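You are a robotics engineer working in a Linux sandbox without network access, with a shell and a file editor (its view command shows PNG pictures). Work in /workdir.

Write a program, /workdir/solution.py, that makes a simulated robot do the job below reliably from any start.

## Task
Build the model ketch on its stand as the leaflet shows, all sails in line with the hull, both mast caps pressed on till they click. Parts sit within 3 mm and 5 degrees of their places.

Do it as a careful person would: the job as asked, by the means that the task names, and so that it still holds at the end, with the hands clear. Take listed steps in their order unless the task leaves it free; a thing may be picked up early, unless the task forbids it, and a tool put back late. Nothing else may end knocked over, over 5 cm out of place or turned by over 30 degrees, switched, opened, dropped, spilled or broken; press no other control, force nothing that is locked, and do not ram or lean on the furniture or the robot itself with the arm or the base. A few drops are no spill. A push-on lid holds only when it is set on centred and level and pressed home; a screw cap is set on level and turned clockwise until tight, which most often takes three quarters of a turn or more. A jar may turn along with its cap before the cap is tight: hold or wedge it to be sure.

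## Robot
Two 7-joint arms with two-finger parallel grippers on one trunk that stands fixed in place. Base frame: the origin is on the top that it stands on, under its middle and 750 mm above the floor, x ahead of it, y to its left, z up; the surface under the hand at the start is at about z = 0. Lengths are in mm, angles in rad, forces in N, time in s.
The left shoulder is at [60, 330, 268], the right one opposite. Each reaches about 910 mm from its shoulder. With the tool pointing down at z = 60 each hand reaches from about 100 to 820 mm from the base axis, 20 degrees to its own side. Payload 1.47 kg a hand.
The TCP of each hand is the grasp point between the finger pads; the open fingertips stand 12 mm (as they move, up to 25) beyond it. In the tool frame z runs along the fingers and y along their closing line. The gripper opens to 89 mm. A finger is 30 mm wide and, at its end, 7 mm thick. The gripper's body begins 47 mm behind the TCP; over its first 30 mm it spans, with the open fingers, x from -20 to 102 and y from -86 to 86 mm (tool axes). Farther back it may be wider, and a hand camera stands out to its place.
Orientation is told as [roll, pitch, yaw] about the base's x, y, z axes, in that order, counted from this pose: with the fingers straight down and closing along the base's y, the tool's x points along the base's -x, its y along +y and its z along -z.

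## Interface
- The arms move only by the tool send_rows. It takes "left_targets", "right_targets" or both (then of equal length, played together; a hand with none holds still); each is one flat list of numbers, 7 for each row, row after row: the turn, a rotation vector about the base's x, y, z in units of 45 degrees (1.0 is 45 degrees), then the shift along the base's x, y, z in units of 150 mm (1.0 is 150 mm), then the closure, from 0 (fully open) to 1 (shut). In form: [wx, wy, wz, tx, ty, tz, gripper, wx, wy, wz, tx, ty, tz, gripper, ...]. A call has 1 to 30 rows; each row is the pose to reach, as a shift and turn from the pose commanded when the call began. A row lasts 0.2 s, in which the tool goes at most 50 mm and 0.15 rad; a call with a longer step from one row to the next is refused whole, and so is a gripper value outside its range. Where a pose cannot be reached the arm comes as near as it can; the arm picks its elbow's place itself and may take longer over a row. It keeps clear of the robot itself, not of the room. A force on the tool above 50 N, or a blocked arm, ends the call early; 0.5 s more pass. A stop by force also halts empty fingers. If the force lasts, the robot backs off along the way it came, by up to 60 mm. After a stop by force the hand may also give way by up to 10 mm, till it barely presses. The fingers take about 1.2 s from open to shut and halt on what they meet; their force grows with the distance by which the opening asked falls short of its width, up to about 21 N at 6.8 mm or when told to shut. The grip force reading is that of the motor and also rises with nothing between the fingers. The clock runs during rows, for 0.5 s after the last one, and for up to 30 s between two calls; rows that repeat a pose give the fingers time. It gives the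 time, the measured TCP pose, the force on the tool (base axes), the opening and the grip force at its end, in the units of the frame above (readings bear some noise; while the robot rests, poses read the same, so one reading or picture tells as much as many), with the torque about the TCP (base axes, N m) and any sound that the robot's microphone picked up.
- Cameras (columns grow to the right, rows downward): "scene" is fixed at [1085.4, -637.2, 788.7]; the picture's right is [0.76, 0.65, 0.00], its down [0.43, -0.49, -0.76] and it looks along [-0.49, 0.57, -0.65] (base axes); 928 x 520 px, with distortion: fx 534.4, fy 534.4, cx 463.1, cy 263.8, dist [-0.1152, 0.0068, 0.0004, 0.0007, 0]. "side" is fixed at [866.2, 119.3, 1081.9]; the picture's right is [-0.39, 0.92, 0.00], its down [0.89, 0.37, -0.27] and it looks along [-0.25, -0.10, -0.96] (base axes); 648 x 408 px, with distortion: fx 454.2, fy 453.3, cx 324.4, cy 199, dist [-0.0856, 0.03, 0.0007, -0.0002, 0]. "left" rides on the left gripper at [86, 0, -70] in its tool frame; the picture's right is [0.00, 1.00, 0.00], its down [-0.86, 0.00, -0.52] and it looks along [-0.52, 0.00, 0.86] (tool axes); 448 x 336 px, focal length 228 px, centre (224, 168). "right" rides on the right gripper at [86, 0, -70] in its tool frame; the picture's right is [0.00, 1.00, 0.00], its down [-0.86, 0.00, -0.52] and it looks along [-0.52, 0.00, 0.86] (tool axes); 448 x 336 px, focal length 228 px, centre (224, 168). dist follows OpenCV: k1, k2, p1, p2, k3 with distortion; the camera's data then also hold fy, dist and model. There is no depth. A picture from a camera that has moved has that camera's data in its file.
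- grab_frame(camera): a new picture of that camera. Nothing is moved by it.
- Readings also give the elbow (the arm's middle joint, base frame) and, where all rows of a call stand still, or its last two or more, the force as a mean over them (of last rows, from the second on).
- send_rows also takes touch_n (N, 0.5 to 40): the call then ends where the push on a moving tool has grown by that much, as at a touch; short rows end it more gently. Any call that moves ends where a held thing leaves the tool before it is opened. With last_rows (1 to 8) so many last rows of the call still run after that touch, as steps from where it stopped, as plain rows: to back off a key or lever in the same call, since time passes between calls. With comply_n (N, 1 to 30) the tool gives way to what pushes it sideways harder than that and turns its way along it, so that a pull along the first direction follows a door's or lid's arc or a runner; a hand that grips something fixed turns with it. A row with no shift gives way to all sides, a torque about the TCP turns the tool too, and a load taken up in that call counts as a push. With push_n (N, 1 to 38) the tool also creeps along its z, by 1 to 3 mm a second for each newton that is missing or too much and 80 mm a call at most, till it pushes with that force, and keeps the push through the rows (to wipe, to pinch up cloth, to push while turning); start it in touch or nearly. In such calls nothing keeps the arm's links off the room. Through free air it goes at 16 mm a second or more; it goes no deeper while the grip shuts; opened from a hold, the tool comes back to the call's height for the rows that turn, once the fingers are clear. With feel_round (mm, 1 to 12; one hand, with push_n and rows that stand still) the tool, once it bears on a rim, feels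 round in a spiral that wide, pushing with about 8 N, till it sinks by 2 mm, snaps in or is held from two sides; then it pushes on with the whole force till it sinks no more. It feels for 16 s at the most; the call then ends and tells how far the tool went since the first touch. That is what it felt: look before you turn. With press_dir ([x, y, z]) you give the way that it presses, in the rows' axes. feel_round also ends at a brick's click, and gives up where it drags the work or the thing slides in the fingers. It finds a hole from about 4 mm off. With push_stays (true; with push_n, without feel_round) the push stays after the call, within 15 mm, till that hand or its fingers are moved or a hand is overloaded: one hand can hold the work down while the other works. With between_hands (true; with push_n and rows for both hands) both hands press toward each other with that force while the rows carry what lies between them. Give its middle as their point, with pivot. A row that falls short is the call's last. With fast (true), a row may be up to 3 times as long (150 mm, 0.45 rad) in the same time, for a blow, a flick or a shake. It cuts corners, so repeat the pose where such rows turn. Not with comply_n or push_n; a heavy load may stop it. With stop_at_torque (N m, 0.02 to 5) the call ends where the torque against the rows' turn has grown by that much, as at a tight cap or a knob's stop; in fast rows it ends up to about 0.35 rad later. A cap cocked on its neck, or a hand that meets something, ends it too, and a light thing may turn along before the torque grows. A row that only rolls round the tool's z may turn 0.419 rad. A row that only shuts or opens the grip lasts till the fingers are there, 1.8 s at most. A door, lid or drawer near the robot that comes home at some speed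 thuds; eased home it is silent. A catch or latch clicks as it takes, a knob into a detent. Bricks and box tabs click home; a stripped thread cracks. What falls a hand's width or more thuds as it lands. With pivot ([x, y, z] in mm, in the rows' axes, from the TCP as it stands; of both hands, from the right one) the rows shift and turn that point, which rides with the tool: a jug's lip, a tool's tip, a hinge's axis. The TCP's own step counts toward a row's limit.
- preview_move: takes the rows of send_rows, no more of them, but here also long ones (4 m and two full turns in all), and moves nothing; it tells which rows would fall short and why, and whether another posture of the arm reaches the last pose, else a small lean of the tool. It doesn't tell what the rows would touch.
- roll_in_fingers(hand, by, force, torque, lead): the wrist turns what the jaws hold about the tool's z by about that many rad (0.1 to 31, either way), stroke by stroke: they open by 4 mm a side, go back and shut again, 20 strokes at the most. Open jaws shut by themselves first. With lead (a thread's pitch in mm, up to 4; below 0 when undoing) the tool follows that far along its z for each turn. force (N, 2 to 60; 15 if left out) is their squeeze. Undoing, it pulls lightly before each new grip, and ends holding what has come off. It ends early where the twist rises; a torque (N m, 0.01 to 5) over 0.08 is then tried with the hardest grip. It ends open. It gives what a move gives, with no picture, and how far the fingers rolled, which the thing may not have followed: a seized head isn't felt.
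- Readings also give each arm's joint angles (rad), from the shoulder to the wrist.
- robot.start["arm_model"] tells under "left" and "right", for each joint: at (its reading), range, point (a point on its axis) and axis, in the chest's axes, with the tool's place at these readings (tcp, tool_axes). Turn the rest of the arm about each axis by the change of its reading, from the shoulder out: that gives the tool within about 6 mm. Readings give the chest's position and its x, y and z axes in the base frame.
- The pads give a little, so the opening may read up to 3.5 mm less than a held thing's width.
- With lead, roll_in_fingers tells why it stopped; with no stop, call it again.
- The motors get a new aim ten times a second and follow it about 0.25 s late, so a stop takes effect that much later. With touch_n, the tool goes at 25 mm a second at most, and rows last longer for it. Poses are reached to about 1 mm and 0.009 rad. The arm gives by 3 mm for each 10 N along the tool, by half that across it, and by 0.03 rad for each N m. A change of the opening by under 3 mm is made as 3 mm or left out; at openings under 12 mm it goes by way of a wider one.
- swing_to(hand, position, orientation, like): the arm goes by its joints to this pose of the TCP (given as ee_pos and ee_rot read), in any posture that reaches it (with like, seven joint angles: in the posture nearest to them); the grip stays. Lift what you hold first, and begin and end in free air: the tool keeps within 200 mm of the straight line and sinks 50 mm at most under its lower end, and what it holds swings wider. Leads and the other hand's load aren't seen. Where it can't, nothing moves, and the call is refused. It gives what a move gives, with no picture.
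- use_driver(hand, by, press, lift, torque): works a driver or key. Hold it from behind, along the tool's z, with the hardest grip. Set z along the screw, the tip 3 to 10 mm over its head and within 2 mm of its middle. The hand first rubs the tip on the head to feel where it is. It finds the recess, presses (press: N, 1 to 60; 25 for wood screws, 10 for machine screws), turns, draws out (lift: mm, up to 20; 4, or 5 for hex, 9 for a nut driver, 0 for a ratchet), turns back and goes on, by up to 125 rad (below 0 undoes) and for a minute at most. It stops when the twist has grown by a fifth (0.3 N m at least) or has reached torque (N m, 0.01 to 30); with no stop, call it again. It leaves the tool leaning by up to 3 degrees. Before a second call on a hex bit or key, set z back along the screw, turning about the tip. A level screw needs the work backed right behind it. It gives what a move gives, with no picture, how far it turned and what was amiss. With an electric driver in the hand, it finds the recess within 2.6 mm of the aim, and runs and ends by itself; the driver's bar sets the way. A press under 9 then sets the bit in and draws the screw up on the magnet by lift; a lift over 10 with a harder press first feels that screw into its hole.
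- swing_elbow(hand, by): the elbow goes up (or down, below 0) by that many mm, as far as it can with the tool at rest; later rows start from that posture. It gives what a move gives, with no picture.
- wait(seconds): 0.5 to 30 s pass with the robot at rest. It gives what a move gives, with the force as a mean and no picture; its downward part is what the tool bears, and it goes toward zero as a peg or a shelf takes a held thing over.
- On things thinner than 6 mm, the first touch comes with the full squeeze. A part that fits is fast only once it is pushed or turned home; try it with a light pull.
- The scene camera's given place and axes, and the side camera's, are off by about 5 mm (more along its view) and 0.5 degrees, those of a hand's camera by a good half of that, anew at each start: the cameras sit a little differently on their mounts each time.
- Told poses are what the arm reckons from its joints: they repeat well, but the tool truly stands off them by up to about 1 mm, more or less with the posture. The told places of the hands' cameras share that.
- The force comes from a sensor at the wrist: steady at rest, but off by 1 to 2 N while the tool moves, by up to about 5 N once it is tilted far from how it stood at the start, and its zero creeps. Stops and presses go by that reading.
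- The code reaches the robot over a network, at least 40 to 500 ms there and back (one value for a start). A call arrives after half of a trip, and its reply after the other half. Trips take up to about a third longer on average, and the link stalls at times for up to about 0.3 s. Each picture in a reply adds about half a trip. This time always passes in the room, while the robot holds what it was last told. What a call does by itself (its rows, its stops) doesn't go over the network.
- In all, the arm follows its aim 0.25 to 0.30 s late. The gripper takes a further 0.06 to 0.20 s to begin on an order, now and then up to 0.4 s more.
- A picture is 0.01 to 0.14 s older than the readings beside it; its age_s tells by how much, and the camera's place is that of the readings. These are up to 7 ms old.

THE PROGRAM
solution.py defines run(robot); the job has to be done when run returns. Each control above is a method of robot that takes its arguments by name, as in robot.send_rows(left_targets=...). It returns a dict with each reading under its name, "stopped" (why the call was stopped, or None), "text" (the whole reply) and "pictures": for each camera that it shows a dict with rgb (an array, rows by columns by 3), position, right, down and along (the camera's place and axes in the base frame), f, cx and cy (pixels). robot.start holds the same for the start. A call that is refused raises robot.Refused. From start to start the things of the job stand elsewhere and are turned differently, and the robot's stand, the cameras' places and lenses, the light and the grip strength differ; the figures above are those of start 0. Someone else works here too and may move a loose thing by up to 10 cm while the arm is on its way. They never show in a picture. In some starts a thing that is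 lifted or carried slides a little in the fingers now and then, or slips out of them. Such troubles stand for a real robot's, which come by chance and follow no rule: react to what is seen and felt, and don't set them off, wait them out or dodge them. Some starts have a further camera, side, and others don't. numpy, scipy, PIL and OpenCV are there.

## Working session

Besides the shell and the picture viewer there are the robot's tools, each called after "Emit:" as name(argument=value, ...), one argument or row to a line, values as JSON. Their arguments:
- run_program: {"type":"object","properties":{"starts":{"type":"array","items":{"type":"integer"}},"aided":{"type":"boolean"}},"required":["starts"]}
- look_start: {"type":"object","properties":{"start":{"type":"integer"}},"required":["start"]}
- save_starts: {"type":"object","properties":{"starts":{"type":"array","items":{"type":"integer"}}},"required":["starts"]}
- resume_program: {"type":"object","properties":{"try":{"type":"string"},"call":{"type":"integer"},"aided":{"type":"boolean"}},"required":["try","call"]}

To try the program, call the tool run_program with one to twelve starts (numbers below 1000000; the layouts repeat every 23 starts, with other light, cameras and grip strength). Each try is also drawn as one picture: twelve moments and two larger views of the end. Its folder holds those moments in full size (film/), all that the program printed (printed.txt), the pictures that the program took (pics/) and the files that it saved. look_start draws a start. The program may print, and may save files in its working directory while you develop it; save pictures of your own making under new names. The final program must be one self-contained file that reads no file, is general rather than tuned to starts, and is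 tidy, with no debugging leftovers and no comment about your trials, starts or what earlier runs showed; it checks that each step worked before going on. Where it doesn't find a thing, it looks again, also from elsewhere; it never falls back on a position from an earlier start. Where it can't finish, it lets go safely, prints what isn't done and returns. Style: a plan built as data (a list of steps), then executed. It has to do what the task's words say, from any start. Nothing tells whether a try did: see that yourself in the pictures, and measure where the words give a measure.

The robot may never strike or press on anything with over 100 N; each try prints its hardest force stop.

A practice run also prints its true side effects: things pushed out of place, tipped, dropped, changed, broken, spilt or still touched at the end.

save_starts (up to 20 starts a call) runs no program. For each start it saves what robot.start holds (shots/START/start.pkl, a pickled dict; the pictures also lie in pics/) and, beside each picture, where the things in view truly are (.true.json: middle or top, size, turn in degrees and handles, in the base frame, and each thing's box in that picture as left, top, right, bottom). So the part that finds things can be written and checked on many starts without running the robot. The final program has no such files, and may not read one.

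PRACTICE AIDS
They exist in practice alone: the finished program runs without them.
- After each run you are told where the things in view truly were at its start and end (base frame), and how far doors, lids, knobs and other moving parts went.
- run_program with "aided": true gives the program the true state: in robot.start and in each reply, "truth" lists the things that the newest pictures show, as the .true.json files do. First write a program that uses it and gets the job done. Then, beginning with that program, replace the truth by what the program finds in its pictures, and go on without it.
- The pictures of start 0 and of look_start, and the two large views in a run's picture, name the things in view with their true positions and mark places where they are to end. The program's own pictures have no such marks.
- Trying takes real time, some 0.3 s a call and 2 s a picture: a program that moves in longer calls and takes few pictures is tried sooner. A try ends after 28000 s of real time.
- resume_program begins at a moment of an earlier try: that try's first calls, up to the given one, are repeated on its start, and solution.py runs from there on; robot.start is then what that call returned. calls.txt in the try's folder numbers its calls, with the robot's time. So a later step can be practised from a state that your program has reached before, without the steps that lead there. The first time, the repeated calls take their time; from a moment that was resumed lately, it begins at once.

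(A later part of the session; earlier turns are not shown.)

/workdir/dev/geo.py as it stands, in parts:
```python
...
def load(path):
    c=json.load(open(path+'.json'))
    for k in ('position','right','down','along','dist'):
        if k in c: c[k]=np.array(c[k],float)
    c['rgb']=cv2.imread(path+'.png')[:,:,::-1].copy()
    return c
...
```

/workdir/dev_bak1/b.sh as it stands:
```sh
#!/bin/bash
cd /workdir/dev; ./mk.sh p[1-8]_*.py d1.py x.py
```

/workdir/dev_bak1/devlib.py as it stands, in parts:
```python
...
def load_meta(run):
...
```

```bash
cd /workdir; cat dev/p9_do.py
```

```text
# ---------------------------------------------------------------- the job

PROBES = np.array([(r * np.cos(a), r * np.sin(a)) for r, n in ((1.5, 4), (2.8, 8)) for a in np.arange(n) * 2 * np.pi / n])
EASY, HARD = 17, 45  # the costs up to which a transfer is made at once, and at all


class Job(Workplace):

    # ---- choosing how to move a part

    def foreseen(self, part):
        """What will stand round a part when its turn has come."""
        earlier = [p for p in itertools.takewhile(lambda p: p is not part, self.parts.values()) if not p.built]
        return self.bodies(part, *earlier) + [Body(self.goal(p), p.shape) for p in earlier]

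    def stations(self, part, bodies, pose, travel, spares):
        return [Station(arm, self.room(arm, bodies), part.kind, pose, travel, spares, part.misses * (spares is TAKING))
                for arm in self.arms]

    @staticmethod
    def way_out(part):
        """The shift that takes a part clear of its support."""
        if part.support == "seat":
            return drawing(part.kind, part.pose, part.kind.entry + 3)
        return EZ * (20 + part.kind.draw * (part.support == "holder"))

    def arrivals(self, part):
        goal = self.goal(part)
        return self.stations(part, self.foreseen(part), goal, drawing(part.kind, goal, part.kind.entry + 3), LEAVING)

    def direct(self, part):
        takes = self.stations(part, self.foreseen(part), part.pose, self.way_out(part), TAKING)
        return plan_transfer(takes, self.arrivals(part), HARD)

    def stopover(self, part, limit):
        """A free place on the board from which a part is easier to fit, and the transfer to it; None if there is none."""
        now, later = self.bodies(part), self.foreseen(part)
        takes, arrivals = self.stations(part, now, part.pose, self.way_out(part), TAKING), self.arrivals(part)
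        bounds = [plan_transfer(ends, ends, limit) for ends in (takes, arrivals)]
        if None in bounds:
            return None
        found, enough = [], sum(bound.cost for bound in bounds) + 10
        for pose in free_places(part, self.board.pose, now + later, [arm.shoulder for arm in self.arms]):
            there = plan_transfer(takes, self.stations(part, now, pose, 20 * EZ, LEAVING), limit)
            if there:
                onward = plan_transfer(self.stations(part, later, pose, 20 * EZ, TAKING), arrivals, limit)
                if onward or limit == HARD:
                    found.append((there.cost + (onward.cost if onward else HARD + angle(pose[:3, 2], EZ) / 5), there, pose))
                    enough += 0.5
            if found and min(found, key=first)[0] < enough:
                break
        note(f"  stopovers {[round(float(f[0])) for f in found]} enough {enough:.0f}")
        return min(found, key=first)[1:] if found else None

    def make_handy(self, part):
        """Moves a part to a better place if it would be hard to take to its seat from where it lies."""
        for _ in range(3):
            direct = self.direct(part)
            if not direct or direct.cost > EASY:
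                self.locate(part)
                direct = self.direct(part)
            note(f"  handy? {part.name} {direct and round(float(direct.cost))}")
            stopover = None if direct and direct.cost <= EASY else self.stopover(part, direct.cost - 4 if direct else HARD)
            if stopover is None:
                part.handy = direct is not None
                return
            transfer, pose = stopover
            self.take(part, transfer)
            self.lay(transfer.arm, pose @ transfer.last, 20 * EZ, "ground")

    # ---- handling

    def take(self, part, transfer):
        arm, pinch = transfer.arm, transfer.pinch
        part.pose = part.pose @ transfer.first
        tool = part.pose @ transfer.grasp
        note(f"  take {part.name} {arm.side} cost {transfer.cost:.1f} tilt {angle(tool[:3, 2], -EZ):.0f} grasp {transfer.grasp[:3, 3].round(1)} z {transfer.grasp[:3, 2].round(2)} x {transfer.grasp[:3, 0].round(2)} open {transfer.opening}")
        self.move(arm, tool @ shift(z=-BACK_OFF), transfer.opening)
        hover, blockers = self.look(arm), self.bodies(part)
        track(part, [hover], blockers, (1, 1, 0.2, 0.4, 0.4, 0.7), (3, 3, 0))
        score = likeness(part, [hover], blockers)
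        note(f"    hover {score:.2f}", part)
        if score < SEEN - 0.1:
            part.misses.append(tool)
            raise Setback(f"the {part.name} is not to be seen under the hand")
        tool = part.pose @ transfer.grasp
        arm.follow([tool @ shift(z=-finger_tip(pinch.width) - 20)])
        if arm.follow([tool], touch_n=5) and gap(arm.pose, tool)[0] > 2:
            part.misses.append(tool)
            raise Setback(f"the fingers met something beside the {part.name}")
        fit([(hover, part), (self.look(arm), part)], {part: (0.7, 0.7, 0.2, 0.4, 0.4, 0.7)}, blockers, (3, 2, 2))
        arm.grip(0)
        note(f"    gripped {arm.opening} force {arm.force}")
        if abs(arm.opening - pinch.width) > 2.5 + 0.05 * pinch.width:
            arm.grip(transfer.opening)
            part.misses.append(tool)
            raise Setback(f"the grip missed the {part.name}")
        arm.source = part.pose, self.way_out(part), part.support
        held = inv(arm.pose) @ part.pose
        point, across = apply(held, pinch.point), held[:3, :3] @ pinch.across
        if len(part.kind.skews) == 1:
            held = about(point, align(across, EY * np.sign(across[1]))) @ held
        part.pose, part.carrier, part.support, part.handy, part.built = shift(y=-point[1]) @ held, arm.side, None, False, False
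        arm.held, part.misses = part, []
        arm.hold = part.pose, self.look(arm)
        arm.follow([shift(*arm.source[1]) @ arm.aim], step=12)
        self.check_hold(arm)

    def check_hold(self, arm):
        """Looks whether the part has slid in the fingers, and fits it there."""
        view, blockers, part = self.look(arm), self.bodies(), arm.held
        part.pose, earlier = arm.hold
        before = anchor = part.pose

        def scores():
            return np.array([agreement([(v, part)], blockers)[0] for v in (view, earlier)])

        if part.kind.swivels:
            seek(part, [view], blockers, swivelled(before, range(-8, 9)), (0, 0, 0), HELD, 2)
        else:
            fit([(view, part)], {part: HELD}, blockers, (3, 2, 2))
        near, unmoved = part.pose, scores()
        poses = [turn(EY, a) @ near for a in (-16, -8, -4, 0, 4, 8, 16)]
        seek(part, [view], blockers, poses, (8, 0, 8), (2, 0.3, 2, 0.8, 3, 0.8), 2)
        gain = scores() - unmoved
        slid = gain[0] > 0.06 and gain[0] - gain[1] > 0.1 and unmoved[0] + gain[0] > 0.3
        if slid:
            arm.hold = part.pose, view
        else:
            part.pose = near
        d = part.pose @ inv(anchor)
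        note(f"    held {unmoved.round(2)} gain {gain.round(2)} {'SLID' * int(slid)} opening {arm.opening} moved {(middle_of(part) - apply(anchor, part.shape.middle)).round(1)} {np.degrees(rotvec(d)).round(1)} force {arm.force}")
        return view

    def beside(self, arm, pose):
        """A free pose to one side of a given one, from which the camera sees past what the hand holds."""
        room = self.room(arm)
        wide = 20 + arm.held.shape.size[1] * 0.7
        for rise, aside in itertools.product((10, 30, 60), (wide, -wide)):
            other = shift(z=rise) @ pose @ shift(y=aside)
            if (min(room.hand_clearance(other, arm.opening), room.clearance(other @ arm.held.pose, arm.held.shape)) > 8
                    and Posture(arm.shoulder, other).possible() and room.arm_clearance(arm.shoulder, other[None]) > 5):
                return other
        return None

    @staticmethod
    def feed(arm, tool, way, entry):
        """Feeds what the hand holds to a pose along a way. It gives way to the sides, and feels round where it is stopped.

        entry: how far before that pose the part meets its seat. Tells whether it went in.
        """
        arm.settle()
        free, aside, left = arm.force, np.zeros(3), (tool - arm.aim)[:3, 3] @ way
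        probes, stops = iter(PROBES @ align(EZ, way)[:3, :2].T), []
        against = touched = 0
        for _ in range(80):
            step = 2.0 if left > entry - 5 or left < 5 or touched or against > 0.8 else min(16, left - 3)
            touched = arm.follow([shift(*aside - way * (left - step)) @ tool], **({"touch_n": 3} if step > 3 else {}))
            against = (free - arm.force) @ way
            across = arm.force - free + against * way
            sideways = np.linalg.norm(across)
            left = (tool - arm.pose)[:3, 3] @ way
            if sideways > 0.5 or against > 0.5 or left < 0:
                note(f"      left {left:.1f} against {against:.1f} across {across.round(1)} aside {aside.round(1)} {arm.reply['stopped'] and 'stop'}")
            if left < -2.5:
                return True
            if against <= arm.held.kind.firm:
                aside += unit(across) * np.clip(0.5 * sideways - 0.15, 0, 0.7)
                continue
            stops.append(left)
            inside = left < max(entry, *stops) - 2.5
            if left < 1.5 or not entry or inside and (sideways < 0.8 or len(stops) > 5):
                return True
            if len(stops) > 12 or np.linalg.norm(aside) > 5:
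                return inside
            steered = sideways > 0.3 + 0.12 * against
            aside = aside + (0.4 if inside else 0.9) * unit(across) if steered else next(probes)
            left += 1
            arm.follow([shift(*-way * (1 + 0.3 * against)) @ arm.aim, shift(*aside - way * left) @ tool])
        return False

    @staticmethod
    def release(arm, way, support):
        arm.follow([shift(*-way * 0.3) @ arm.aim])
        arm.let_loose().support = support
        arm.grip(max(14, arm.opening + 9))
        arm.back_off()

    def lay(self, arm, pose, travel, support):
        """Sets the held part down at a pose, from which the given shift would take it out again."""
        way, entry = -unit(travel), round(max(0, np.linalg.norm(travel) - 20))
        self.move(arm, shift(*travel) @ pose @ inv(arm.held.pose))
        self.check_hold(arm)
        tool = pose @ inv(arm.held.pose)
        arm.follow([shift(*travel) @ tool, shift(*-way * (entry + 6)) @ tool])
        self.feed(arm, tool, way, entry)
        self.release(arm, way, support)

    def put(self, arm, like):
        """Brings the held part to its seat, lines it up by eye and feeds it in."""
        part, kind = arm.held, arm.held.kind

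        def tool(back):
            goal = self.goal(part) @ like
            return shift(*drawing(kind, goal, back)) @ goal @ inv(part.pose)

        for _ in range(2):
            views = []
            for rise in (10, 10, 1):
                pose = shift(z=rise) @ tool(kind.entry + 3)
                other = pose if views else self.beside(arm, pose)
                self.move(arm, shift(z=30) @ pose if other is None else other)
                views.append(self.check_hold(arm))
                self.fit_seat(part, views)
            if self.room(arm).hand_clearance(tool(kind.snap), arm.opening + 6) < -1.5:
                raise Setback(f"the {part.name} has slid too far in the fingers")
            way = -drawing(kind, self.goal(part), 1)
            arm.follow([tool(kind.entry + 2)])
            if self.feed(arm, tool(kind.snap), way, kind.entry - kind.snap):
                note(f"    fed rel {(inv(self.goal(part)) @ arm.pose @ part.pose)[:3, 3].round(1)}")
                return self.release(arm, way, "seat")
            note("    NOT FED")
            arm.follow([shift(*way * ((tool(kind.entry + 3) - arm.aim)[:3, 3] @ way)) @ arm.aim], step=8)
        raise Setback(f"the {part.name} does not go in")

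    def seated(self, part, proud=0.0):
        """Whether a part is in its place, or short of it by no more than `proud`. A sail's trim is left out."""
        kind, goal = part.kind, self.goal(part)
        off = apply(inv(goal), part.pose[:3, 3])
        off += np.multiply(kind.way, np.clip(-off @ kind.way, 0, proud))
        degrees = angle(part.pose[:3, 2], goal[:3, 2]) if kind.swivels else mismatch(kind, part.pose, goal)
        note(f"    error {part.name} {off.round(1)} {degrees:.1f} {np.degrees(rotvec(inv(goal) @ part.pose)).round(1)}")
        return np.linalg.norm(off) < 2.4 and degrees < kind.play

    def clear(self):
        """Gets the hands clear after a setback. What they hold goes back to where it came from."""
        for arm in self.arms:
            if arm.held:
                self.lay(arm, *arm.source)
            elif arm in self.away(None):
                arm.back_off()

    # ---- the plan's actions

    def fit(self, part):
        """Takes a part from where it is to its seat, and makes sure that it sits there."""
        for other in self.parts.values():
            if not other.built and not other.handy and other.pose is not None and other.support in ("ground", "holder"):
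                self.make_handy(other)
        self.locate(part)
        if part.support != "seat" or not self.seated(part, part.kind.snap):
            transfer = self.direct(part)
            if transfer is None:
                part.handy = False
                raise Setback(f"no grasp serves for the {part.name}")
            self.take(part, transfer)
            self.put(transfer.arm, transfer.last)
            if self.examine(part, [self.look(transfer.arm)]) < SEEN - 0.1 or not self.seated(part, part.kind.snap):
                raise Setback(f"the {part.name} does not sit right")
        part.built, part.pivot = True, part.kind.pivot

    def check(self, part):
        """Makes sure that a part still sits in its place, and fits it again if not."""
        if not part.built or self.examine(part) < SEEN - 0.1 or not self.seated(part):
            part.built = False
            self.fit(part)

    def reach_in(self, poses, costs, opening, bodies):
        """Brings a hand to hover before the cheapest of the poses that it can come to along its fingers."""
        found = []
        for arm in self.arms:
            room = self.room(arm, bodies)
            totals = costs + np.maximum(*(Posture(arm.shoulder, poses @ shift(z=-back)).strain for back in (0, 30)))
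            for k in np.argsort(totals)[:np.isfinite(totals).sum()]:
                path = stack(lambda back: poses[k] @ shift(z=-back), (-3, 10, 30))
                if min(room.hand_clearance(pose, opening) for pose in path) > 3 and room.arm_clearance(arm.shoulder, path) > 5:
                    found.append((totals[k] + len(self.away(arm)), arm, poses[k]))
                    break
        if not found:
            raise Setback("no room for the hand")
        _, arm, pose = min(found, key=first)
        note(f"    reach in {arm.side} {_:.1f} tilt {angle(pose[:3, 2], -EZ):.0f}")
        self.move(arm, pose @ shift(z=-30), opening)
        return arm, pose

    def press(self, cap):
        """Presses a cap home with the shut fingertips. The push is aimed between the stand's posts, so that the boat does not tip."""
        if not cap.built:
            self.fit(cap)
        dome = apply(cap.pose, DOME)
        foot = apply(self.stand.pose, (np.clip(apply(inv(self.stand.pose), dome)[0], -48, 48), 0, 30))
        way = unit(foot - dome)
        turns = np.array([turn(EZ, yaw) @ turn(EY, pitch) @ TOOL_DOWN for yaw in range(0, 360, 15) for pitch in range(-30, 31, 5)])
        poses = shift(*dome) @ turns @ shift(z=-DOME_RADIUS - finger_tip(0))
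        arm, pose = self.reach_in(poses, (np.degrees(np.arccos((turns[:, :3, 2] @ way).clip(-1, 1))) / 10) ** 2, 0,
                                  self.bodies(cap, cap.parent))
        arm.follow([pose @ shift(z=-5)])
        arm.settle()
        free, clicked = arm.force, False
        arm.follow([pose @ shift(z=3)], step=1, touch_n=1.5)
        for _ in range(30):
            push = free - arm.force
            note(f"      press {(arm.pose - pose)[:3, 3].round(1)} push {push.round(1)} {arm.reply.get('heard')}")
            clicked = "click" in str(arm.reply.get("heard"))
            if clicked or push @ way > 34 or gap(arm.pose, pose)[0] > 14:
                break
            arm.follow([shift(*way * 0.8 - np.clip(0.1 * (push - way * (push @ way)), -0.7, 0.7)) @ arm.aim])
        self.look(arm)
        for _ in range(6):
            if np.linalg.norm(arm.force - free) > 1:
                arm.follow([shift(*(arm.force - free) * 0.15) @ arm.aim])
                note(f"      ease {(arm.pose - pose)[:3, 3].round(1)} push {(free - arm.force).round(1)}")
        arm.back_off()
        cap.built = self.examine(cap) > SEEN - 0.1 and self.seated(cap, cap.kind.snap)
        if not (clicked and cap.built):
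            raise Setback(f"the {cap.name} did not click home")

    def trim(self, sail):
        """Turns a sail into line with the hull, by shutting the fingers loosely round it from above."""
        for _ in range(4):
            self.examine(sail)
            self.seated(sail)
            line = self.goal(sail)
            if abs(heading(inv(line) @ sail.pose)) < 1.2:
                return
            others = [part for part in self.parts.values() if part.kind.swivels and part.parent is sail.parent]
            point = apply(line, sail.kind.sheet)
            swing = max(abs(np.sin(np.radians(heading(inv(line) @ other.pose)))) for other in others)
            opening = min(FULL_OPENING, 18 + 2 * swing * (20 - sail.kind.sheet[0]))
            leans = list(itertools.product((0, 180), range(-45, 46, 15)))
            poses = np.array([line @ shift(*sail.kind.sheet) @ turn(EZ, flip) @ turn(EY, lean) @ TOOL_DOWN @ shift(z=10 - finger_tip(6))
                              for flip, lean in leans])
            arm, pose = self.reach_in(poses, (np.array(leans)[:, 1] / 20) ** 2, opening, self.bodies())
            if not arm.follow([pose], touch_n=3):
                arm.grip(6)
                note(f"    trimmed {arm.opening} {arm.force}")
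                self.look(arm)
                for other in others:
                    other.pose = self.goal(other)
                arm.grip(20)
            arm.back_off()
        raise Setback(f"the {sail.name} does not stay in line")

    def carry_out(self, action, *parts):
        """Does one step, with more tries after setbacks. Gives the last setback if it could not be done."""
        trouble = None
        for _ in range(TRIES):
            try:
                if trouble:
                    self.clear()
                return getattr(self, action)(*parts)
            except Setback as setback:
                trouble = setback
                note(f"SETBACK {setback}")
        return trouble

    def withdraw(self):
        """Sets down what is still held and takes the hands away."""
        with suppress(Setback):
            self.clear()
        for arm in self.arms:
            with suppress(Setback):
                if arm.held:
                    arm.follow([shift(z=-arm.pose[2, 3]) @ arm.aim], step=5, touch_n=3)
                    self.release(arm, -EZ, None)
                self.travel(arm, self.home(arm))


def run(robot):
    job = Job(robot)
    left, trouble = list(PLAN), job.carry_out("get_ready")
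    while left and not trouble:
        note(f"== {left[0].action} {left[0].part}")
        trouble = job.carry_out(left[0].action, job.parts[left[0].part])
        if not trouble:
            left.pop(0)
    job.withdraw()
    if trouble:
        print(f"Stopped: {trouble}. Not done: " + ", ".join(f"{step.action} {step.part}" for step in left))
    else:
        print("The ketch is built.")
```

```bash
cd /workdir; cat dev/show.py dev/t15.py dev/devlib.py dev/b.sh; ls runs | tail -12; grep -n -A28 "== fit rudder" runs/026_start6/log.txt | cut -c1-210
```

```text
"show.py RUN 'v1,v2' 'names' [scale w h lines]"
from devlib import *
SH={'stand':STAND,'board':BOARD,'holders':HOLDERS,'leaflet':LEAFLET,**{n:k.shape for n,k in KINDS.items()}}
def bodies_at(L,k):
    return {n:Body(p,SH[n],n,c) for n,(p,c,*_) in L[k]['state']['bodies'].items() if p is not None}
if __name__=='__main__':
    L,V=load_meta(sys.argv[1]);ks=eval('['+sys.argv[2]+']');names=sys.argv[3].split(',')
    a=[float(x) for x in sys.argv[4:]]+[None]*5;sc=a[0] or 3;w=int(a[1] or 150);h=int(a[2] or 130);mode=a[3] if a[3] is not None else 2
    ims=[];lab=[]
    for k in ks:
        k,j=k if isinstance(k,tuple) else (k,k)
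        B=bodies_at(L,j);bs=[B[n] for n in names if n in B and B[n].carrier in (None,V[k].side)]
        for lines in {2:(False,True),1:(True,),0:(False,)}[mode]:
            ims.append(overlay(V[k],bs,fingers_of(V[k]),sc,(w,h),1.25,lines));lab.append(k)
    tile(ims,int(a[4] or max(1,1800//(w*sc))),'/workdir/v/a.png',1,lab)
from devlib import *
exec(open('d1.py').read())
import glob,time
def job_of(run,k=-1,refit=True):
    "job in the state of view k, with all views"
    d=glob.glob('/workdir/runs/%s/'%run)[0]
    L=pickle.load(open(d+'meta.pkl','rb'))
    class R: start=pickle.load(open('../shots/0/start.pkl','rb'))
    job=Job(R());job.views=[];job.L=L
    S=L[k]['state']
    for a,s in zip(job.arms,S['arms']): a.mount.pose=s[0].copy();a.pose=a.aim=job.home(a)
    for b in [job.stand,job.board,job.holders,job.leaflet,*job.parts.values()]:
        x=S['bodies'][b.name];b.pose,b.carrier,b.built=x[:3]
        if len(x)>3: b.support,b.handy,b.tumbled=x[3:]
        elif isinstance(b,Part) and b.kind.holder is not None: b.support='holder'
        if b.built: b.pivot=b.kind.pivot
    for e in L:
        cam=dict(e['cam']);cam['rgb']=cv2.imdecode(cam['rgb'],1);a=job.arms[('left','right').index(e['side'])]
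        job.views.append(View(cam,a.mount,e['tool'],e['side'],e['open']))
    if run.startswith('025'):
        a=job.arms[1];views=[v for v in job.views if v.side==a.side];stand=Body(job.stand.pose,STAND)
        fit([(v,b) for v in views for b in [stand,*fingers_of(v)]],{stand:(2,2,1,.1,.1,.5),a.mount:(1,1,1,.35,.35,.35)},job.bodies(job.stand),(5,4,3,2,2))
    g=np.array([4.8,.05,.12])
    for v in job.views: v.balance(job.board.pose,job.bodies(),g);g=v.grey
    DEV['truth']=L[k]['truth'];DEV['job']=job
    return job
def note(text,part=None): print(text,'' if part is None else middle_of(part).round(1),flush=True)
def silhouette(view,body):
    m=np.zeros(view.size[::-1],np.uint8);P=view.place(body)
    for s in body.shape.solids:
        c=apply(P,s.corners);c=c[c[:,2]>15]
        if len(c)>2: cv2.fillConvexPoly(m,cv2.convexHull(np.int32(view.pixels(c).clip(-2000,2000)*8)),1,shift=3)
    return m>0
STARTS=(0,1,2,3,5,6,8,10,11,12,15,19)
if __name__=='__main__':
  out={}
  for s in STARTS:
    job=job_of('025_start%d'%s);known=job.bodies();row=[]
    for n in ('red hull','blue hull','cask','hatch','dinghy','cabin','lifebuoy','main cap'):
        p=job.parts[n];t=DEV['truth'][TN.get(n,n)];c=np.array(t['centre'])
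        vs=[v for v in job.views if v.inside(v.project(c),10) and (c-v.pose[:3,3])@v.pose[:3,2]>0]
        vs=sorted(vs,key=lambda v:np.linalg.norm(v.pose[:3,3]-c))[:4]
        if 'hull' in n: poses=[shift(*c)@turn(EZ,t['yaw']+a)@shift(*-p.shape.middle) for a in (-1,0,1)]
        else: poses=[shift(*c)@turn(EZ,a)@align(r,-EZ)@shift(*-p.shape.middle) for r in rests_of(p.kind) if r[2]<-.99 or p.kind.symmetry==ROUND and r[2]<.9 for a in range(0,360,20)]
        sc=recognise(p,vs,known,job.board.pose,poses,4)
        row.append('%s %.2f/%.0f'%(n[:4],sc,np.linalg.norm(middle_of(p)-c)))
        out[s,n]=p.pose
    print(s,*row,flush=True)
  pickle.dump(out,open('poses.pkl','wb'))
  for n,k in KINDS.items(): print(n,[r.round(1).tolist() for r in rests_of(k)])
import pickle,sys,os,json
import numpy as np
np.set_printoptions(precision=2,suppress=True,linewidth=170)
from tile import tile
G={}
for f in ('p1_core.py','p2_parts.py','p3_view.py','p4_fit.py','p5_arm.py','p6_plan.py','p7_find.py','p8_job.py','p9_do.py'):
    f=os.path.join(os.path.dirname(os.path.abspath(__file__)),f)
    if os.path.exists(f): exec(compile(open(f).read(),f,'exec'),globals())
def tool_of(e):
    T=np.eye(4);T[:3,:3]=e['R'];T[:3,3]=e['p'];return T@TOOL_DOWN
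def load_log(path):
    L=pickle.load(open(path,'rb')); M={};told={}
    for side in ('left','right'):
        ms=[inv(tool_of(e))@camera_pose(e['cam']) for e in L if e['side']==side]
        if not ms: continue
        m=np.eye(4);m[:3,3]=np.median([x[:3,3] for x in ms],0);m[:3,:3]=Rotation.from_matrix([x[:3,:3] for x in ms]).mean().as_matrix()
        told[side]=m;M[side]=Body(m.copy())
    V=[View(e['cam'],M[e['side']],camera_pose(e['cam'])@inv(told[e['side']]),e['side'],e.get('open',88.8)) for e in L]
    return L,V,M
def overlay(v,bodies,blockers=(),scale=3,crop=None,gain=1.0,lines=True):
    im=cv2.resize(np.clip(v.rgb[:,:,::-1]*float(gain),0,255).astype(np.uint8),None,fx=scale,fy=scale,interpolation=cv2.INTER_CUBIC)
    allp=[]
    for b in bodies:
        idx,px,n,l=v.edges(b,list(blockers)+list(bodies))
        allp.append(px)
        if lines:
          for p in (px+.5)*scale-.5:
            cv2.circle(im,(int(round(p[0])),int(round(p[1]))),1 if scale>2 else 0,(255,0,255) if b.name=='finger' else (255,255,0),-1)
    if crop:
        p=allp[0]; c=(p.min(0)+p.max(0))/2 if len(p) else v.centre
        w,h=crop; x=int(np.clip(c[0]-w/2,0,v.size[0]-w));y=int(np.clip(c[1]-h/2,0,v.size[1]-h))
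        im=im[int(y*scale):int((y+h)*scale),int(x*scale):int((x+w)*scale)]
    return im
def ortho(v,T,x0,x1,y0,y1,s=5,grid=10,gain=1.0):
    "picture rectified on plane z=0 of frame T; x right, y up"
    X,Y=np.meshgrid(np.arange(x0,x1,1/s),np.arange(y1,y0,-1/s))
    P=apply(T,np.stack([X,Y,0*X],-1))
    px=v.project(P).astype(np.float32)
    im=cv2.remap(np.clip(v.rgb[:,:,::-1]*float(gain),0,255).astype(np.uint8),px[...,0],px[...,1],cv2.INTER_CUBIC)
    o=im.copy()
    for x in range(int(np.ceil(x0/grid))*grid,int(x1),grid):
        cv2.line(o,(int((x-x0)*s),0),(int((x-x0)*s),im.shape[0]),(255,255,0),1)
        if x%(2*grid)==0: cv2.putText(im,str(x),(int((x-x0)*s)+1,10),0,.38,(0,255,0),1)
    for y in range(int(np.ceil(y0/grid))*grid,int(y1),grid):
        cv2.line(o,(0,int((y1-y)*s)),(im.shape[1],int((y1-y)*s)),(255,255,0),1)
        if y%(2*grid)==0: cv2.putText(im,str(y),(0,int((y1-y)*s)-1),0,.38,(0,255,0),1)
    return cv2.addWeighted(im,.7,o,.3,0)
def load_meta(run):
    import glob
    path=glob.glob('/workdir/runs/%s*/meta.pkl'%run)[0]
    L=pickle.load(open(path,'rb'));V=[]
    for e in L:
        cam=dict(e['cam']);cam['rgb']=cv2.imdecode(cam['rgb'],1)
        k=('left','right').index(e['side']);a=e['state']['arms'][k]
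        V.append(View(cam,Body(a[0].copy()),e['tool'] if 'tool' in e else camera_pose(cam)@inv(a[1]),e['side'],e['open']))
    return L,V
def fk_points(model,q,chest=(0,0,268)):
    P=np.array(model['point'],float);A=np.array(model['axis'],float);P=np.r_[P,[model['tcp']]]
    for j in range(7):
        T=about(P[j],turn(A[j]*(q[j]-model['at'][j])+1e-12))
        P[j+1:]=apply(T,P[j+1:]);A[j+1:]=A[j+1:]@T[:3,:3].T
    return P+chest,A
def reply_pose(r,side):
    T=shift(*r[side+'_ee_pos']);T[:3,:3]=Rotation.from_euler('xyz',r[side+'_ee_rot']).as_matrix();return T@TOOL_DOWN
#!/bin/bash
cd /workdir/dev; ./mk.sh p[1-9]_*.py d1.py x.py
025_start19
025_start2
025_start3
025_start5
025_start6
025_start8
026_start0
026_start12
026_start19
026_start3
026_start6
026_start8
131:[769 t765 c432 v76] == fit rudder
132-[778 t783 c443 v78]   examined rudder holder 2 views 0.60 (0.63) at [ 550.9 -451.9   49.1] hd 89.8 tilt 2.9 TRUE [550.0, -452.0, 49.0] 90.0 3
133-[778 t783 c443 v78]   take rudder right cost 3.7 tilt 3 grasp [-8.   0.  41.9] z [ 0.  0. -1.] x [-1.  0.  0.] open 29.8
134-[780 t787 c446 v79]     hover 0.58 at [ 551.  -452.    49.2] hd 90.1 tilt 3.0 TRUE [550.0, -452.0, 49.0] 90.0 3
135-[784 t793 c451 v80]     gripped 12.0 force [ 0.1 -0.2  0. ]
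136-[789 t797 c456 v82]     held [0.63 0.61] gain [0. 0.]  opening 12.0 moved [ 0.3  0.2 -0.1] [-0.4  0.1  0.2] force [-0.2  0.   0.1]
137-[793 t803 c461 v83]     held [0.67 0.6 ] gain [0. 0.]  opening 12.0 moved [ 0.3  0.2 -0.2] [-0.1  0.1  0.2] force [-0.1  0.1  0.1]
138-[793 t803 c461 v83]     seat 0.61 moved [ 0.5 -0.9  1.4] [-0.4  0.1  0.3]
139-[796 t805 c464 v84]     held [0.59 0.49] gain [ 0.02 -0.03]  opening 12.0 moved [ 0.3  0.7 -0.3] [-1.2  0.1  0.5] force [-0.2 -0.2  0.1]
140-[796 t805 c464 v84]     seat 0.40 moved [ 0.   0.1 -0.2] [ 0.1  0.  -0.1]
141-[800 t808 c467 v85]     held [0.58 0.48] gain [ 0.01 -0.04]  opening 12.0 moved [ 0.3  0.7 -0.4] [-1.3 -0.2  0.5] force [-0.3 -0.6  0.1]
142-[800 t808 c467 v85]     seat 0.34 moved [ 0.1  0.2 -0.3] [ 0.1  0.  -0. ]
143-[805 t811 c470 v85]       left 13.5 against 2.3 across [-0.5 -2.  -0. ] aside [0. 0. 0.] None
144-[814 t816 c476 v85]       left 1.6 against 1.9 across [-0.7 -0.1 -0. ] aside [-0.2 -0.8 -0. ] None
145-[814 t816 c476 v85]     fed rel [-0.5 -0.2  1.6]
146-[821 t826 c485 v87]     seat 0.49 moved [ 6.8  1.2 -1. ] [0.1 0.  1.7]
147-[821 t826 c485 v87]   examined rudder seat 2 views 0.04 (0.14) at [ 456.1 -258.    76.1] hd 95.7 tilt 0.1 TRUE [451.0, -257.0, 79.0] 87.0 33
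148-[821 t826 c485 v87] SETBACK the rudder does not sit right
149-[828 t837 c493 v89]     seat 0.56 moved [ 1.1 -0.4  0.1] [ 0.1 -0.   0.6]
150-[828 t837 c493 v89]   examined rudder seat 2 views -0.11 (0.05) at [ 458.1 -258.3   77.4] hd 92.2 tilt 0.8 TRUE [451.0, -257.0, 79.0] 87.0 33
151-[844 t855 c508 v94]   search rudder 5 views [0.32, 0.23, -0.05, -0.1]
152-[855 t876 c521 v96]     lead 0.40 0.40
153-[862 t889 c529 v97]     lead 0.35 0.39
154-[869 t898 c536 v98]     lead 0.32 0.38
155-[869 t898 c536 v98]   examined rudder ground 4 views 0.35 (0.38) at [ 328.7 -368.7   11. ] hd 84.7 tilt 55.9 TRUE [451.0, -257.0, 79.0] 87.0 33
156-[869 t898 c536 v98]   take rudder right cost 11.4 tilt 41 grasp [-4.   0.  44.8] z [ 0.26  0.   -0.97] x [0.97 0.   0.26] open 20.8
157-[875 t908 c542 v99]     hover -0.41 at [ 329.4 -368.6   11. ] hd 84.4 tilt 55.9 TRUE [451.0, -257.0, 79.0] 87.0 33
158-[875 t908 c542 v99] SETBACK the rudder is not to be seen under the hand
159-[886 t926 c556 v101]     lead 0.39 0.34
```

```bash
cd /workdir/dev; python show.py 026_start6 '83,84,85,86,87,88' 'rudder,blue hull' 2 220 165 1 3; for s in 0 3 12; do echo "--- $s"; grep -A22 "== fit rudder" ../runs/026_start$s/log.txt | cut -c1-170 | tail -14; done
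```

```text
--- 0
[481 t559 c306 v60]     seat 0.47 moved [0.  0.1 0.2] [-0.1 -0.  -0. ]
[484 t562 c309 v61]     held [0.56 0.4 ] gain [0.03 0.04]  opening 12.0 moved [0.1 0.1 0.3] [-0.6  0.7 -0.4] force [-0.2 -4.6  0.9]
[484 t562 c309 v61]     seat 0.42 moved [0.  0.3 0.3] [-0.1 -0.  -0. ]
[488 t567 c312 v61]       left 15.8 against 1.5 across [ 1.2 -2.3  0. ] aside [0. 0. 0.] None
[490 t569 c314 v61]       left 15.7 against 2.7 across [ 0.5 -1.7  0. ] aside [ 0.4 -0.8  0. ] None
[492 t571 c316 v61]       left 15.3 against 1.9 across [ 1.2  1.4 -0. ] aside [ 0.7 -1.7  0. ] None
[494 t574 c318 v61]       left 15.2 against 1.9 across [ 1.1  1.6 -0. ] aside [ 1.3 -1.   0. ] None
[496 t576 c320 v61]       left 14.4 against 1.5 across [ 0.4  1.4 -0. ] aside [ 1.8 -0.2 -0. ] None
[498 t579 c322 v61]       left 14.3 against 2.8 across [-0.8  0.3 -0. ] aside [ 2.   0.6 -0. ] None
[500 t581 c324 v61]       left 14.5 against 1.8 across [ 1.9  0.3 -0. ] aside [ 1.2  0.9 -0. ] None
[501 t583 c326 v61]       left 14.5 against 2.4 across [ 0.3 -0.1  0. ] aside [ 2.1  1.1 -0. ] None
[503 t586 c328 v61]       left 14.1 against 0.8 across [ 1.9  3.3 -0. ] aside [ 1.4 -0.4  0. ] None
[504 t587 c329 v61]       left 13.7 against 2.2 across [ 1.2  1.  -0. ] aside [ 1.8  0.2 -0. ] None
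[506 t589 c331 v61]       left 13.9 against 1.9 across [ 1.   1.3 -0. ] aside [ 2.5  0.8 -0. ] None
--- 3
[401 t439 c291 v55]     seat 0.33 moved [0. 0. 0.] [ 0. -0.  0.]
[404 t441 c294 v56]     held [0.64 0.45] gain [0.03 0.01]  opening 11.9 moved [-0.   0.8 -0.3] [-1.4 -0.3  0.7] force [-2.6 -0.7  0.6]
[404 t441 c294 v56]     seat 0.27 moved [-0.1 -0.1  0.1] [-0.  0. -0.]
[407 t445 c297 v56]       left 12.8 against 0.9 across [-1.  -0.1 -0. ] aside [0. 0. 0.] None
[409 t447 c299 v56]       left 12.4 against -0.0 across [0.9 0.3 0. ] aside [-0.9 -0.1 -0. ] None
[410 t447 c300 v56]       left 11.1 against -0.0 across [1.1 0.6 0. ] aside [-0.6  0.  -0. ] None
[411 t448 c301 v56]       left 9.0 against 0.0 across [ 0.4 -0.4 -0. ] aside [-0.2  0.2  0. ] None
[413 t450 c303 v56]       left 3.3 against 0.7 across [0.5 0.3 0. ] aside [-0.1  0.1  0. ] None
[413 t451 c304 v56]       left 2.8 against 3.5 across [-1.4 -0.7 -0. ] aside [0.  0.2 0. ] None
[415 t453 c306 v56]       left 2.2 against 2.7 across [-0.9 -0.7 -0. ] aside [-0.3  0.   0. ] None
[417 t455 c308 v56]       left 2.0 against 2.3 across [-0.1  0.  -0. ] aside [-0.6 -0.2 -0. ] None
[417 t455 c308 v56]     fed rel [-0.2  0.9  2. ]
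[422 t465 c317 v58]     seat 0.15 moved [ 0.1 -0.3 -0.2] [-0.   0.   0.1]
[423 t465 c317 v58]   examined rudder seat 2 views 0.10 (0.16) at [ 550.6 -310.9   76.9] hd 90.7 tilt 0.8 TRUE [545.0, -347.0, 45.0] -99.0 178
--- 12
[454 t506 c340 v61]     seat 0.37 moved [ 0.1  0.2 -0.3] [ 0.1 -0.   0. ]
[456 t508 c343 v62]     held [0.61 0.48] gain [ 0.03 -0.03]  opening 11.9 moved [ 0.   0.6 -0.2] [-1.1  0.5  0.6] force [-2.6 -1.   0.4]
[457 t508 c343 v62]     seat 0.27 moved [0.  0.1 0.1] [-0. -0. -0.]
[460 t512 c347 v62]       left 10.4 against -0.1 across [ 0.6 -0.2 -0. ] aside [-0.   0.1  0. ] None
[461 t514 c349 v62]       left 7.9 against -0.0 across [0.5 0.8 0. ] aside [0.1 0.  0. ] None
[463 t516 c352 v62]       left 2.7 against 3.4 across [-2.1 -0.3 -0. ] aside [0.3 0.2 0. ] None
[465 t518 c354 v62]       left 2.6 against 1.2 across [1.7 0.4 0. ] aside [-0.1  0.2  0. ] None
[467 t520 c356 v62]       left 2.7 against 2.5 across [-0.1 -0.1 -0. ] aside [0.3 0.3 0. ] None
[467 t520 c356 v62]     fed rel [ 0.4 -0.4  2.6]
[471 t530 c365 v64]     seat 0.17 moved [ 0.1 -0.7  0.2] [-0.2 -0.   0. ]
[472 t530 c365 v64]   examined rudder seat 2 views 0.02 (0.12) at [ 499.9 -210.7   77.2] hd 88.4 tilt 0.9 TRUE [436.0, -216.0, 15.0] -134.0 86
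[472 t530 c365 v64] SETBACK the rudder does not sit right
[476 t540 c373 v66]     seat 0.21 moved [ 0.2 -1.   1.7] [-0.7 -0.  -0.2]
[477 t540 c373 v66]   examined rudder seat 2 views -0.11 (0.10) at [ 500.1 -210.9   79.7] hd 90.5 tilt 0.2 TRUE [436.0, -216.0, 15.0] -134.0 86
```

View /workdir/v/a.png

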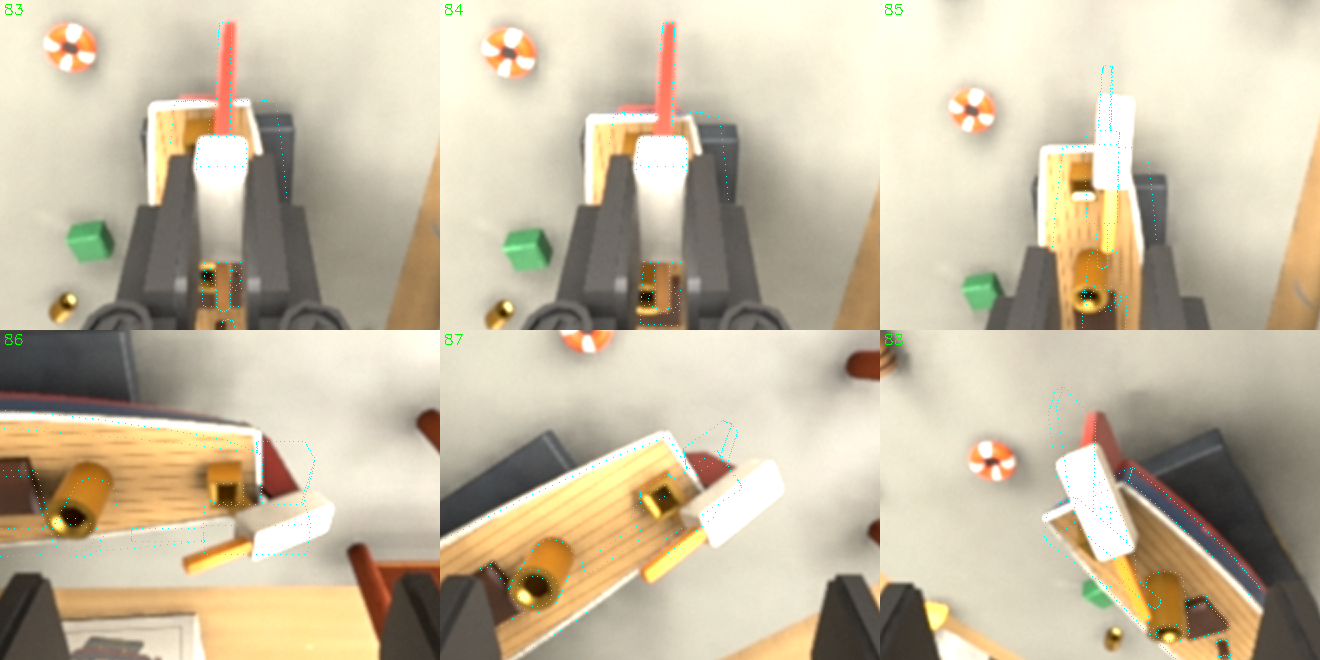

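```bash
cd /workdir/dev; awk '/== fit red hull/,/== fit rudder/' ../runs/026_start6/log.txt | grep -v "handy\|lead" | tail -52 | cut -c1-200
```

```text
[587 t553 c281 v49]   examined main cap ground 2 views 0.62 (0.62) at [489.5 144.4  18.2] hd 110.3 tilt 89.8 TRUE [571.0, -50.0, 18.0] 148.0 87
[627 t553 c281 v49]   stopovers [23, 27, 22, 71, 21] enough 22
[627 t553 c281 v49]   take main cap left cost 7.5 tilt 23 grasp [24.1  0.   7.8] z [-0.92 -0.    0.38] x [-0.38 -0.   -0.92] open 33.1
[637 t586 c284 v50]     hover 0.35 at [489.8 144.3  18.2] hd 14.2 tilt 89.7 TRUE [571.0, -50.0, 18.0] 148.0 87
[641 t592 c289 v51]     gripped 14.4 force [ 0.1  0.1 -0.3]
[644 t596 c294 v53]     held [0.49 0.48] gain [0.04 0.04]  opening 14.4 moved [ 0.   0.1 -0.3] [ 0.  -0.7  0.1] force [-0.4  0.3 -1. ]
[650 t601 c299 v54]     held [0.48 0.48] gain [0.01 0.02]  opening 14.4 moved [-0.1  0.1 -0.2] [ 0.  -0.7  0. ] force [-0.3  0.7 -0.1]
[654 t607 c305 v54]       left 0.2 against 2.5 across [-0.1  1.8  0. ] aside [0. 0. 0.] None
[655 t608 c306 v54]       left -0.0 against 4.7 across [-1.3  1.1  0. ] aside [-0.   0.7  0. ] None
[670 t634 c322 v56]   examined red hull ground 2 views 0.85 (0.86) at [ 626.1 -328.5   28.1] hd 90.2 tilt 0.6 TRUE [625.0, -330.0, 28.0] 90.0 0
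[670 t634 c322 v56]   take red hull right cost 0.1 tilt 1 grasp [ 0.   0.  27.9] z [ 0.  0. -1.] x [-1.  0.  0.] open 72
[673 t637 c325 v57]     hover 0.89 at [ 625.5 -328.4   27.9] hd 90.2 tilt 0.4 TRUE [625.0, -330.0, 28.0] 90.0 0
[677 t644 c330 v58]     gripped 53.5 force [-1.2  0.2  3.1]
[680 t647 c335 v60]     held [0.87 0.88] gain [0. 0.]  opening 53.5 moved [ 0.  -0.   0.3] [-0.   0.1 -0. ] force [-0.2 -0.1 -1.1]
[685 t655 c342 v61]     held [0.87 0.86] gain [-0. -0.]  opening 53.5 moved [ 0.1 -0.1  0.3] [ 0.4  0.2 -0.1] force [-0.2 -0.1 -0.6]
[685 t655 c342 v61]     seat 0.73 moved [0.1 0.2 0. ] [-0.1 -0.   0.1]
[686 t658 c345 v62]     held [0.88 0.88] gain [ 0. -0.]  opening 53.5 moved [ 0.  -0.   0.4] [-0.   0.2 -0. ] force [-0.2 -0.5 -0.6]
[686 t658 c345 v62]     seat 0.73 moved [-0.  0.  0.] [ 0. -0.  0.]
[689 t660 c348 v63]     held [0.88 0.88] gain [ 0. -0.]  opening 53.5 moved [ 0.1 -0.   0.4] [-0.1  0.2  0. ] force [-0.1  0.  -0.5]
[689 t660 c348 v63]     seat 0.74 moved [-0.1 -0.1  0.1] [-0.1  0.  -0.1]
[691 t664 c352 v63]       left 10.5 against 2.3 across [-0.8 -0.2  0. ] aside [-0.1 -0.   0. ] None
[692 t665 c353 v63]       left 7.9 against -0.3 across [ 0.9 -0.9  0. ] aside [-0.3 -0.1  0. ] None
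[693 t666 c354 v63]       left 5.7 against 0.2 across [ 0.2 -0.6  0. ] aside [ 0.  -0.4  0. ] None
[694 t667 c355 v63]       left 3.2 against 0.4 across [-0.7 -0.8  0. ] aside [ 0.1 -0.6  0. ] None
[696 t668 c357 v63]       left -0.1 against 0.6 across [-0.6 -0.5  0. ] aside [-0.2 -0.9  0. ] None
[697 t669 c358 v63]       left -0.1 against 4.6 across [-1.5  0.1 -0. ] aside [-0.3 -1.1  0. ] None
[697 t669 c358 v63]     fed rel [-0.6  0.2 -0.1]
[703 t678 c366 v65]     seat 0.66 moved [-0.2  0.8 -0. ] [-0.1 -0.   0.2]
[703 t678 c366 v65]   examined red hull seat 2 views 0.79 (0.81) at [ 450.3 -108.7   58.6] hd 90.2 tilt 1.0 TRUE [450.0, -110.0, 58.0] 90.0 0
[703 t678 c366 v65]     error red hull [-1.4 -0.5  0.5] 1.0 [-1.   0.1 -0.1]
[703 t678 c366 v65] == fit blue hull
[710 t690 c374 v67]   examined blue hull ground 2 views 0.55 (0.57) at [658.8  65.4  35.5] hd -88.9 tilt 0.3 TRUE [659.0, 64.0, 34.0] -89.0 0
[711 t690 c374 v67]   take blue hull left cost 0.0 tilt 0 grasp [0.  0.  6.2] z [ 0.  0. -1.] x [-1.  0.  0.] open 75.8
[721 t711 c384 v68]     hover 0.63 at [659.4  65.5  34.7] hd -89.2 tilt 0.1 TRUE [659.0, 64.0, 34.0] -89.0 0
[725 t718 c389 v69]     gripped 57.6 force [-0.1  0.3 -0.1]
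[731 t721 c394 v71]     held [0.63 0.65] gain [0. 0.]  opening 57.6 moved [-0.1  0.   0.1] [-0.1  0.1  0. ] force [ 0.1  0.4 -2.4]
[743 t734 c404 v72]     held [0.72 0.65] gain [-0.  0.]  opening 57.6 moved [-0.2  0.   0.1] [-0.1  0.1  0. ] force [-0.2  0.6 -2.3]
[743 t734 c404 v72]     seat 0.82 moved [ 0.4 -0.6 -0.7] [ 0.3  1.  -0.3]
[745 t737 c407 v73]     held [0.67 0.66] gain [-0.  0.]  opening 57.6 moved [-0.2  0.   0.1] [-0.2  0.1  0. ] force [-0.1  0.5 -2.1]
[745 t737 c407 v73]     seat 0.82 moved [-0.   0.   0.1] [-0.1  0.  -0.1]
[748 t740 c411 v74]     held [0.68 0.66] gain [-0.  0.]  opening 57.6 moved [-0.2  0.   0.1] [-0.2  0.1  0. ] force [-0.2  0.6 -2.1]
[748 t740 c411 v74]     seat 0.82 moved [ 0. -0.  0.] [-0.  0. -0.]
[753 t746 c417 v74]       left 4.5 against 0.7 across [-0.2  1.8 -0. ] aside [-0.  0. -0.] None
[754 t747 c418 v74]       left 2.7 against 0.3 across [ 0.3  0.8 -0. ] aside [-0.1  0.7 -0. ] None
[755 t748 c419 v74]       left 0.7 against 0.7 across [ 0.2 -0.2  0. ] aside [ 0.  1. -0.] None
[756 t749 c420 v74]       left 0.2 against 2.3 across [ 0.1 -0.4  0. ] aside [ 0.  1. -0.] None
[758 t750 c421 v74]       left 0.2 against 5.5 across [-0.8  0.4 -0. ] aside [ 0.   0.9 -0. ] None
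[758 t750 c421 v74]     fed rel [0.9 0.1 0.2]
[767 t765 c432 v76]     seat 0.00 moved [-0.  -0.1  0. ] [ 0.1 -0.   0. ]
[769 t765 c432 v76]   examined blue hull seat 2 views 0.54 (0.58) at [ 450.  -109.8   88.1] hd 89.8 tilt 0.2 TRUE [450.0, -109.0, 88.0] 90.0 0
[769 t765 c432 v76]     error blue hull [ 1.2  0.1 -0.2] 0.3 [-0.1 -0.3  0. ]
[769 t765 c432 v76] == fit rudder
```

```bash
cd /workdir/dev; cat > t23.py <<'E'
from devlib import *
L,V=load_meta(sys.argv[1])
for k in range(int(sys.argv[2]),int(sys.argv[3])):
    t=L[k]['truth'];print(k,L[k]['side'],L[k]['tool'][:3,3].round(0),*['%s %s %s %s|'%(n[:6],t[n]['centre'],t[n]['yaw'],t[n]['tilt']) for n in sys.argv[4].split(',')])
E
python t23.py 026_start6 74 89 'blue upper hull,red lower hull,rudder'; python -c "
import pickle
L=pickle.load(open('../runs/026_start6/meta.pkl','rb'));print(list(L[80]['truth']))"; python show.py 026_start6 '74,75,(82,83),(83,84)' 'blue hull,red hull,rudder' 1.5 448 336 1 2
```

```text
74 left [ 450. -114.  152.] blue u [450.0, -109.0, 88.0] 90.0 0| red lo [450.0, -110.0, 58.0] 90.0 0| rudder [550.0, -452.0, 49.0] 90.0 3|
75 right [ 444. -106.  256.] blue u [450.0, -109.0, 88.0] 90.0 0| red lo [450.0, -110.0, 58.0] 90.0 0| rudder [550.0, -452.0, 49.0] 90.0 3|
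76 right [ 534. -457.  129.] blue u [450.0, -109.0, 88.0] 90.0 0| red lo [450.0, -110.0, 58.0] 90.0 0| rudder [550.0, -452.0, 49.0] 90.0 3|
77 right [ 553. -455.  130.] blue u [450.0, -109.0, 88.0] 90.0 0| red lo [450.0, -110.0, 58.0] 90.0 0| rudder [550.0, -452.0, 49.0] 90.0 3|
78 right [ 550. -463.  159.] blue u [450.0, -109.0, 88.0] 90.0 0| red lo [450.0, -110.0, 58.0] 90.0 0| rudder [550.0, -452.0, 49.0] 90.0 3|
79 right [ 551. -460.   98.] blue u [450.0, -109.0, 88.0] 90.0 0| red lo [450.0, -110.0, 58.0] 90.0 0| rudder [550.0, -452.0, 49.0] 90.0 3|
80 right [ 551. -460.   98.] blue u [450.0, -109.0, 88.0] 90.0 0| red lo [450.0, -110.0, 58.0] 90.0 0| rudder [550.0, -452.0, 49.0] 90.0 3|
81 right [ 551. -460.  133.] blue u [450.0, -109.0, 88.0] 90.0 0| red lo [450.0, -110.0, 58.0] 90.0 0| rudder [550.0, -452.0, 83.0] 90.0 3|
82 right [ 422. -266.  162.] blue u [450.0, -109.0, 88.0] 90.0 0| red lo [450.0, -110.0, 58.0] 90.0 0| rudder [421.0, -260.0, 111.0] 90.0 1|
83 right [ 450. -266.  153.] blue u [452.0, -109.0, 88.0] 92.0 0| red lo [452.0, -110.0, 58.0] 92.0 0| rudder [449.0, -260.0, 102.0] 90.0 2|
84 right [ 450. -266.  144.] blue u [452.0, -109.0, 88.0] 92.0 0| red lo [452.0, -110.0, 58.0] 92.0 0| rudder [449.0, -260.0, 94.0] 90.0 1|
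85 right [ 448. -266.  189.] blue u [452.0, -109.0, 88.0] 92.0 0| red lo [452.0, -110.0, 58.0] 92.0 0| rudder [451.0, -257.0, 79.0] 87.0 33|
86 right [ 453. -257.  162.] blue u [452.0, -109.0, 88.0] 92.0 0| red lo [452.0, -110.0, 58.0] 92.0 0| rudder [451.0, -257.0, 79.0] 87.0 33|
87 right [ 441. -246.  156.] blue u [452.0, -109.0, 88.0] 92.0 0| red lo [452.0, -110.0, 58.0] 92.0 0| rudder [451.0, -257.0, 79.0] 87.0 33|
88 right [ 446. -280.  155.] blue u [452.0, -109.0, 88.0] 92.0 0| red lo [452.0, -110.0, 58.0] 92.0 0| rudder [451.0, -257.0, 79.0] 87.0 33|
['red lower hull', 'blue upper hull', 'rudder', 'bowsprit', 'deck cabin', 'lifebuoy', 'water cask', 'dinghy', 'fore hatch', 'long mast', 'short mast', 'large sail', 'topsail', 'small sail', 'foresail', 'mast cap']
```

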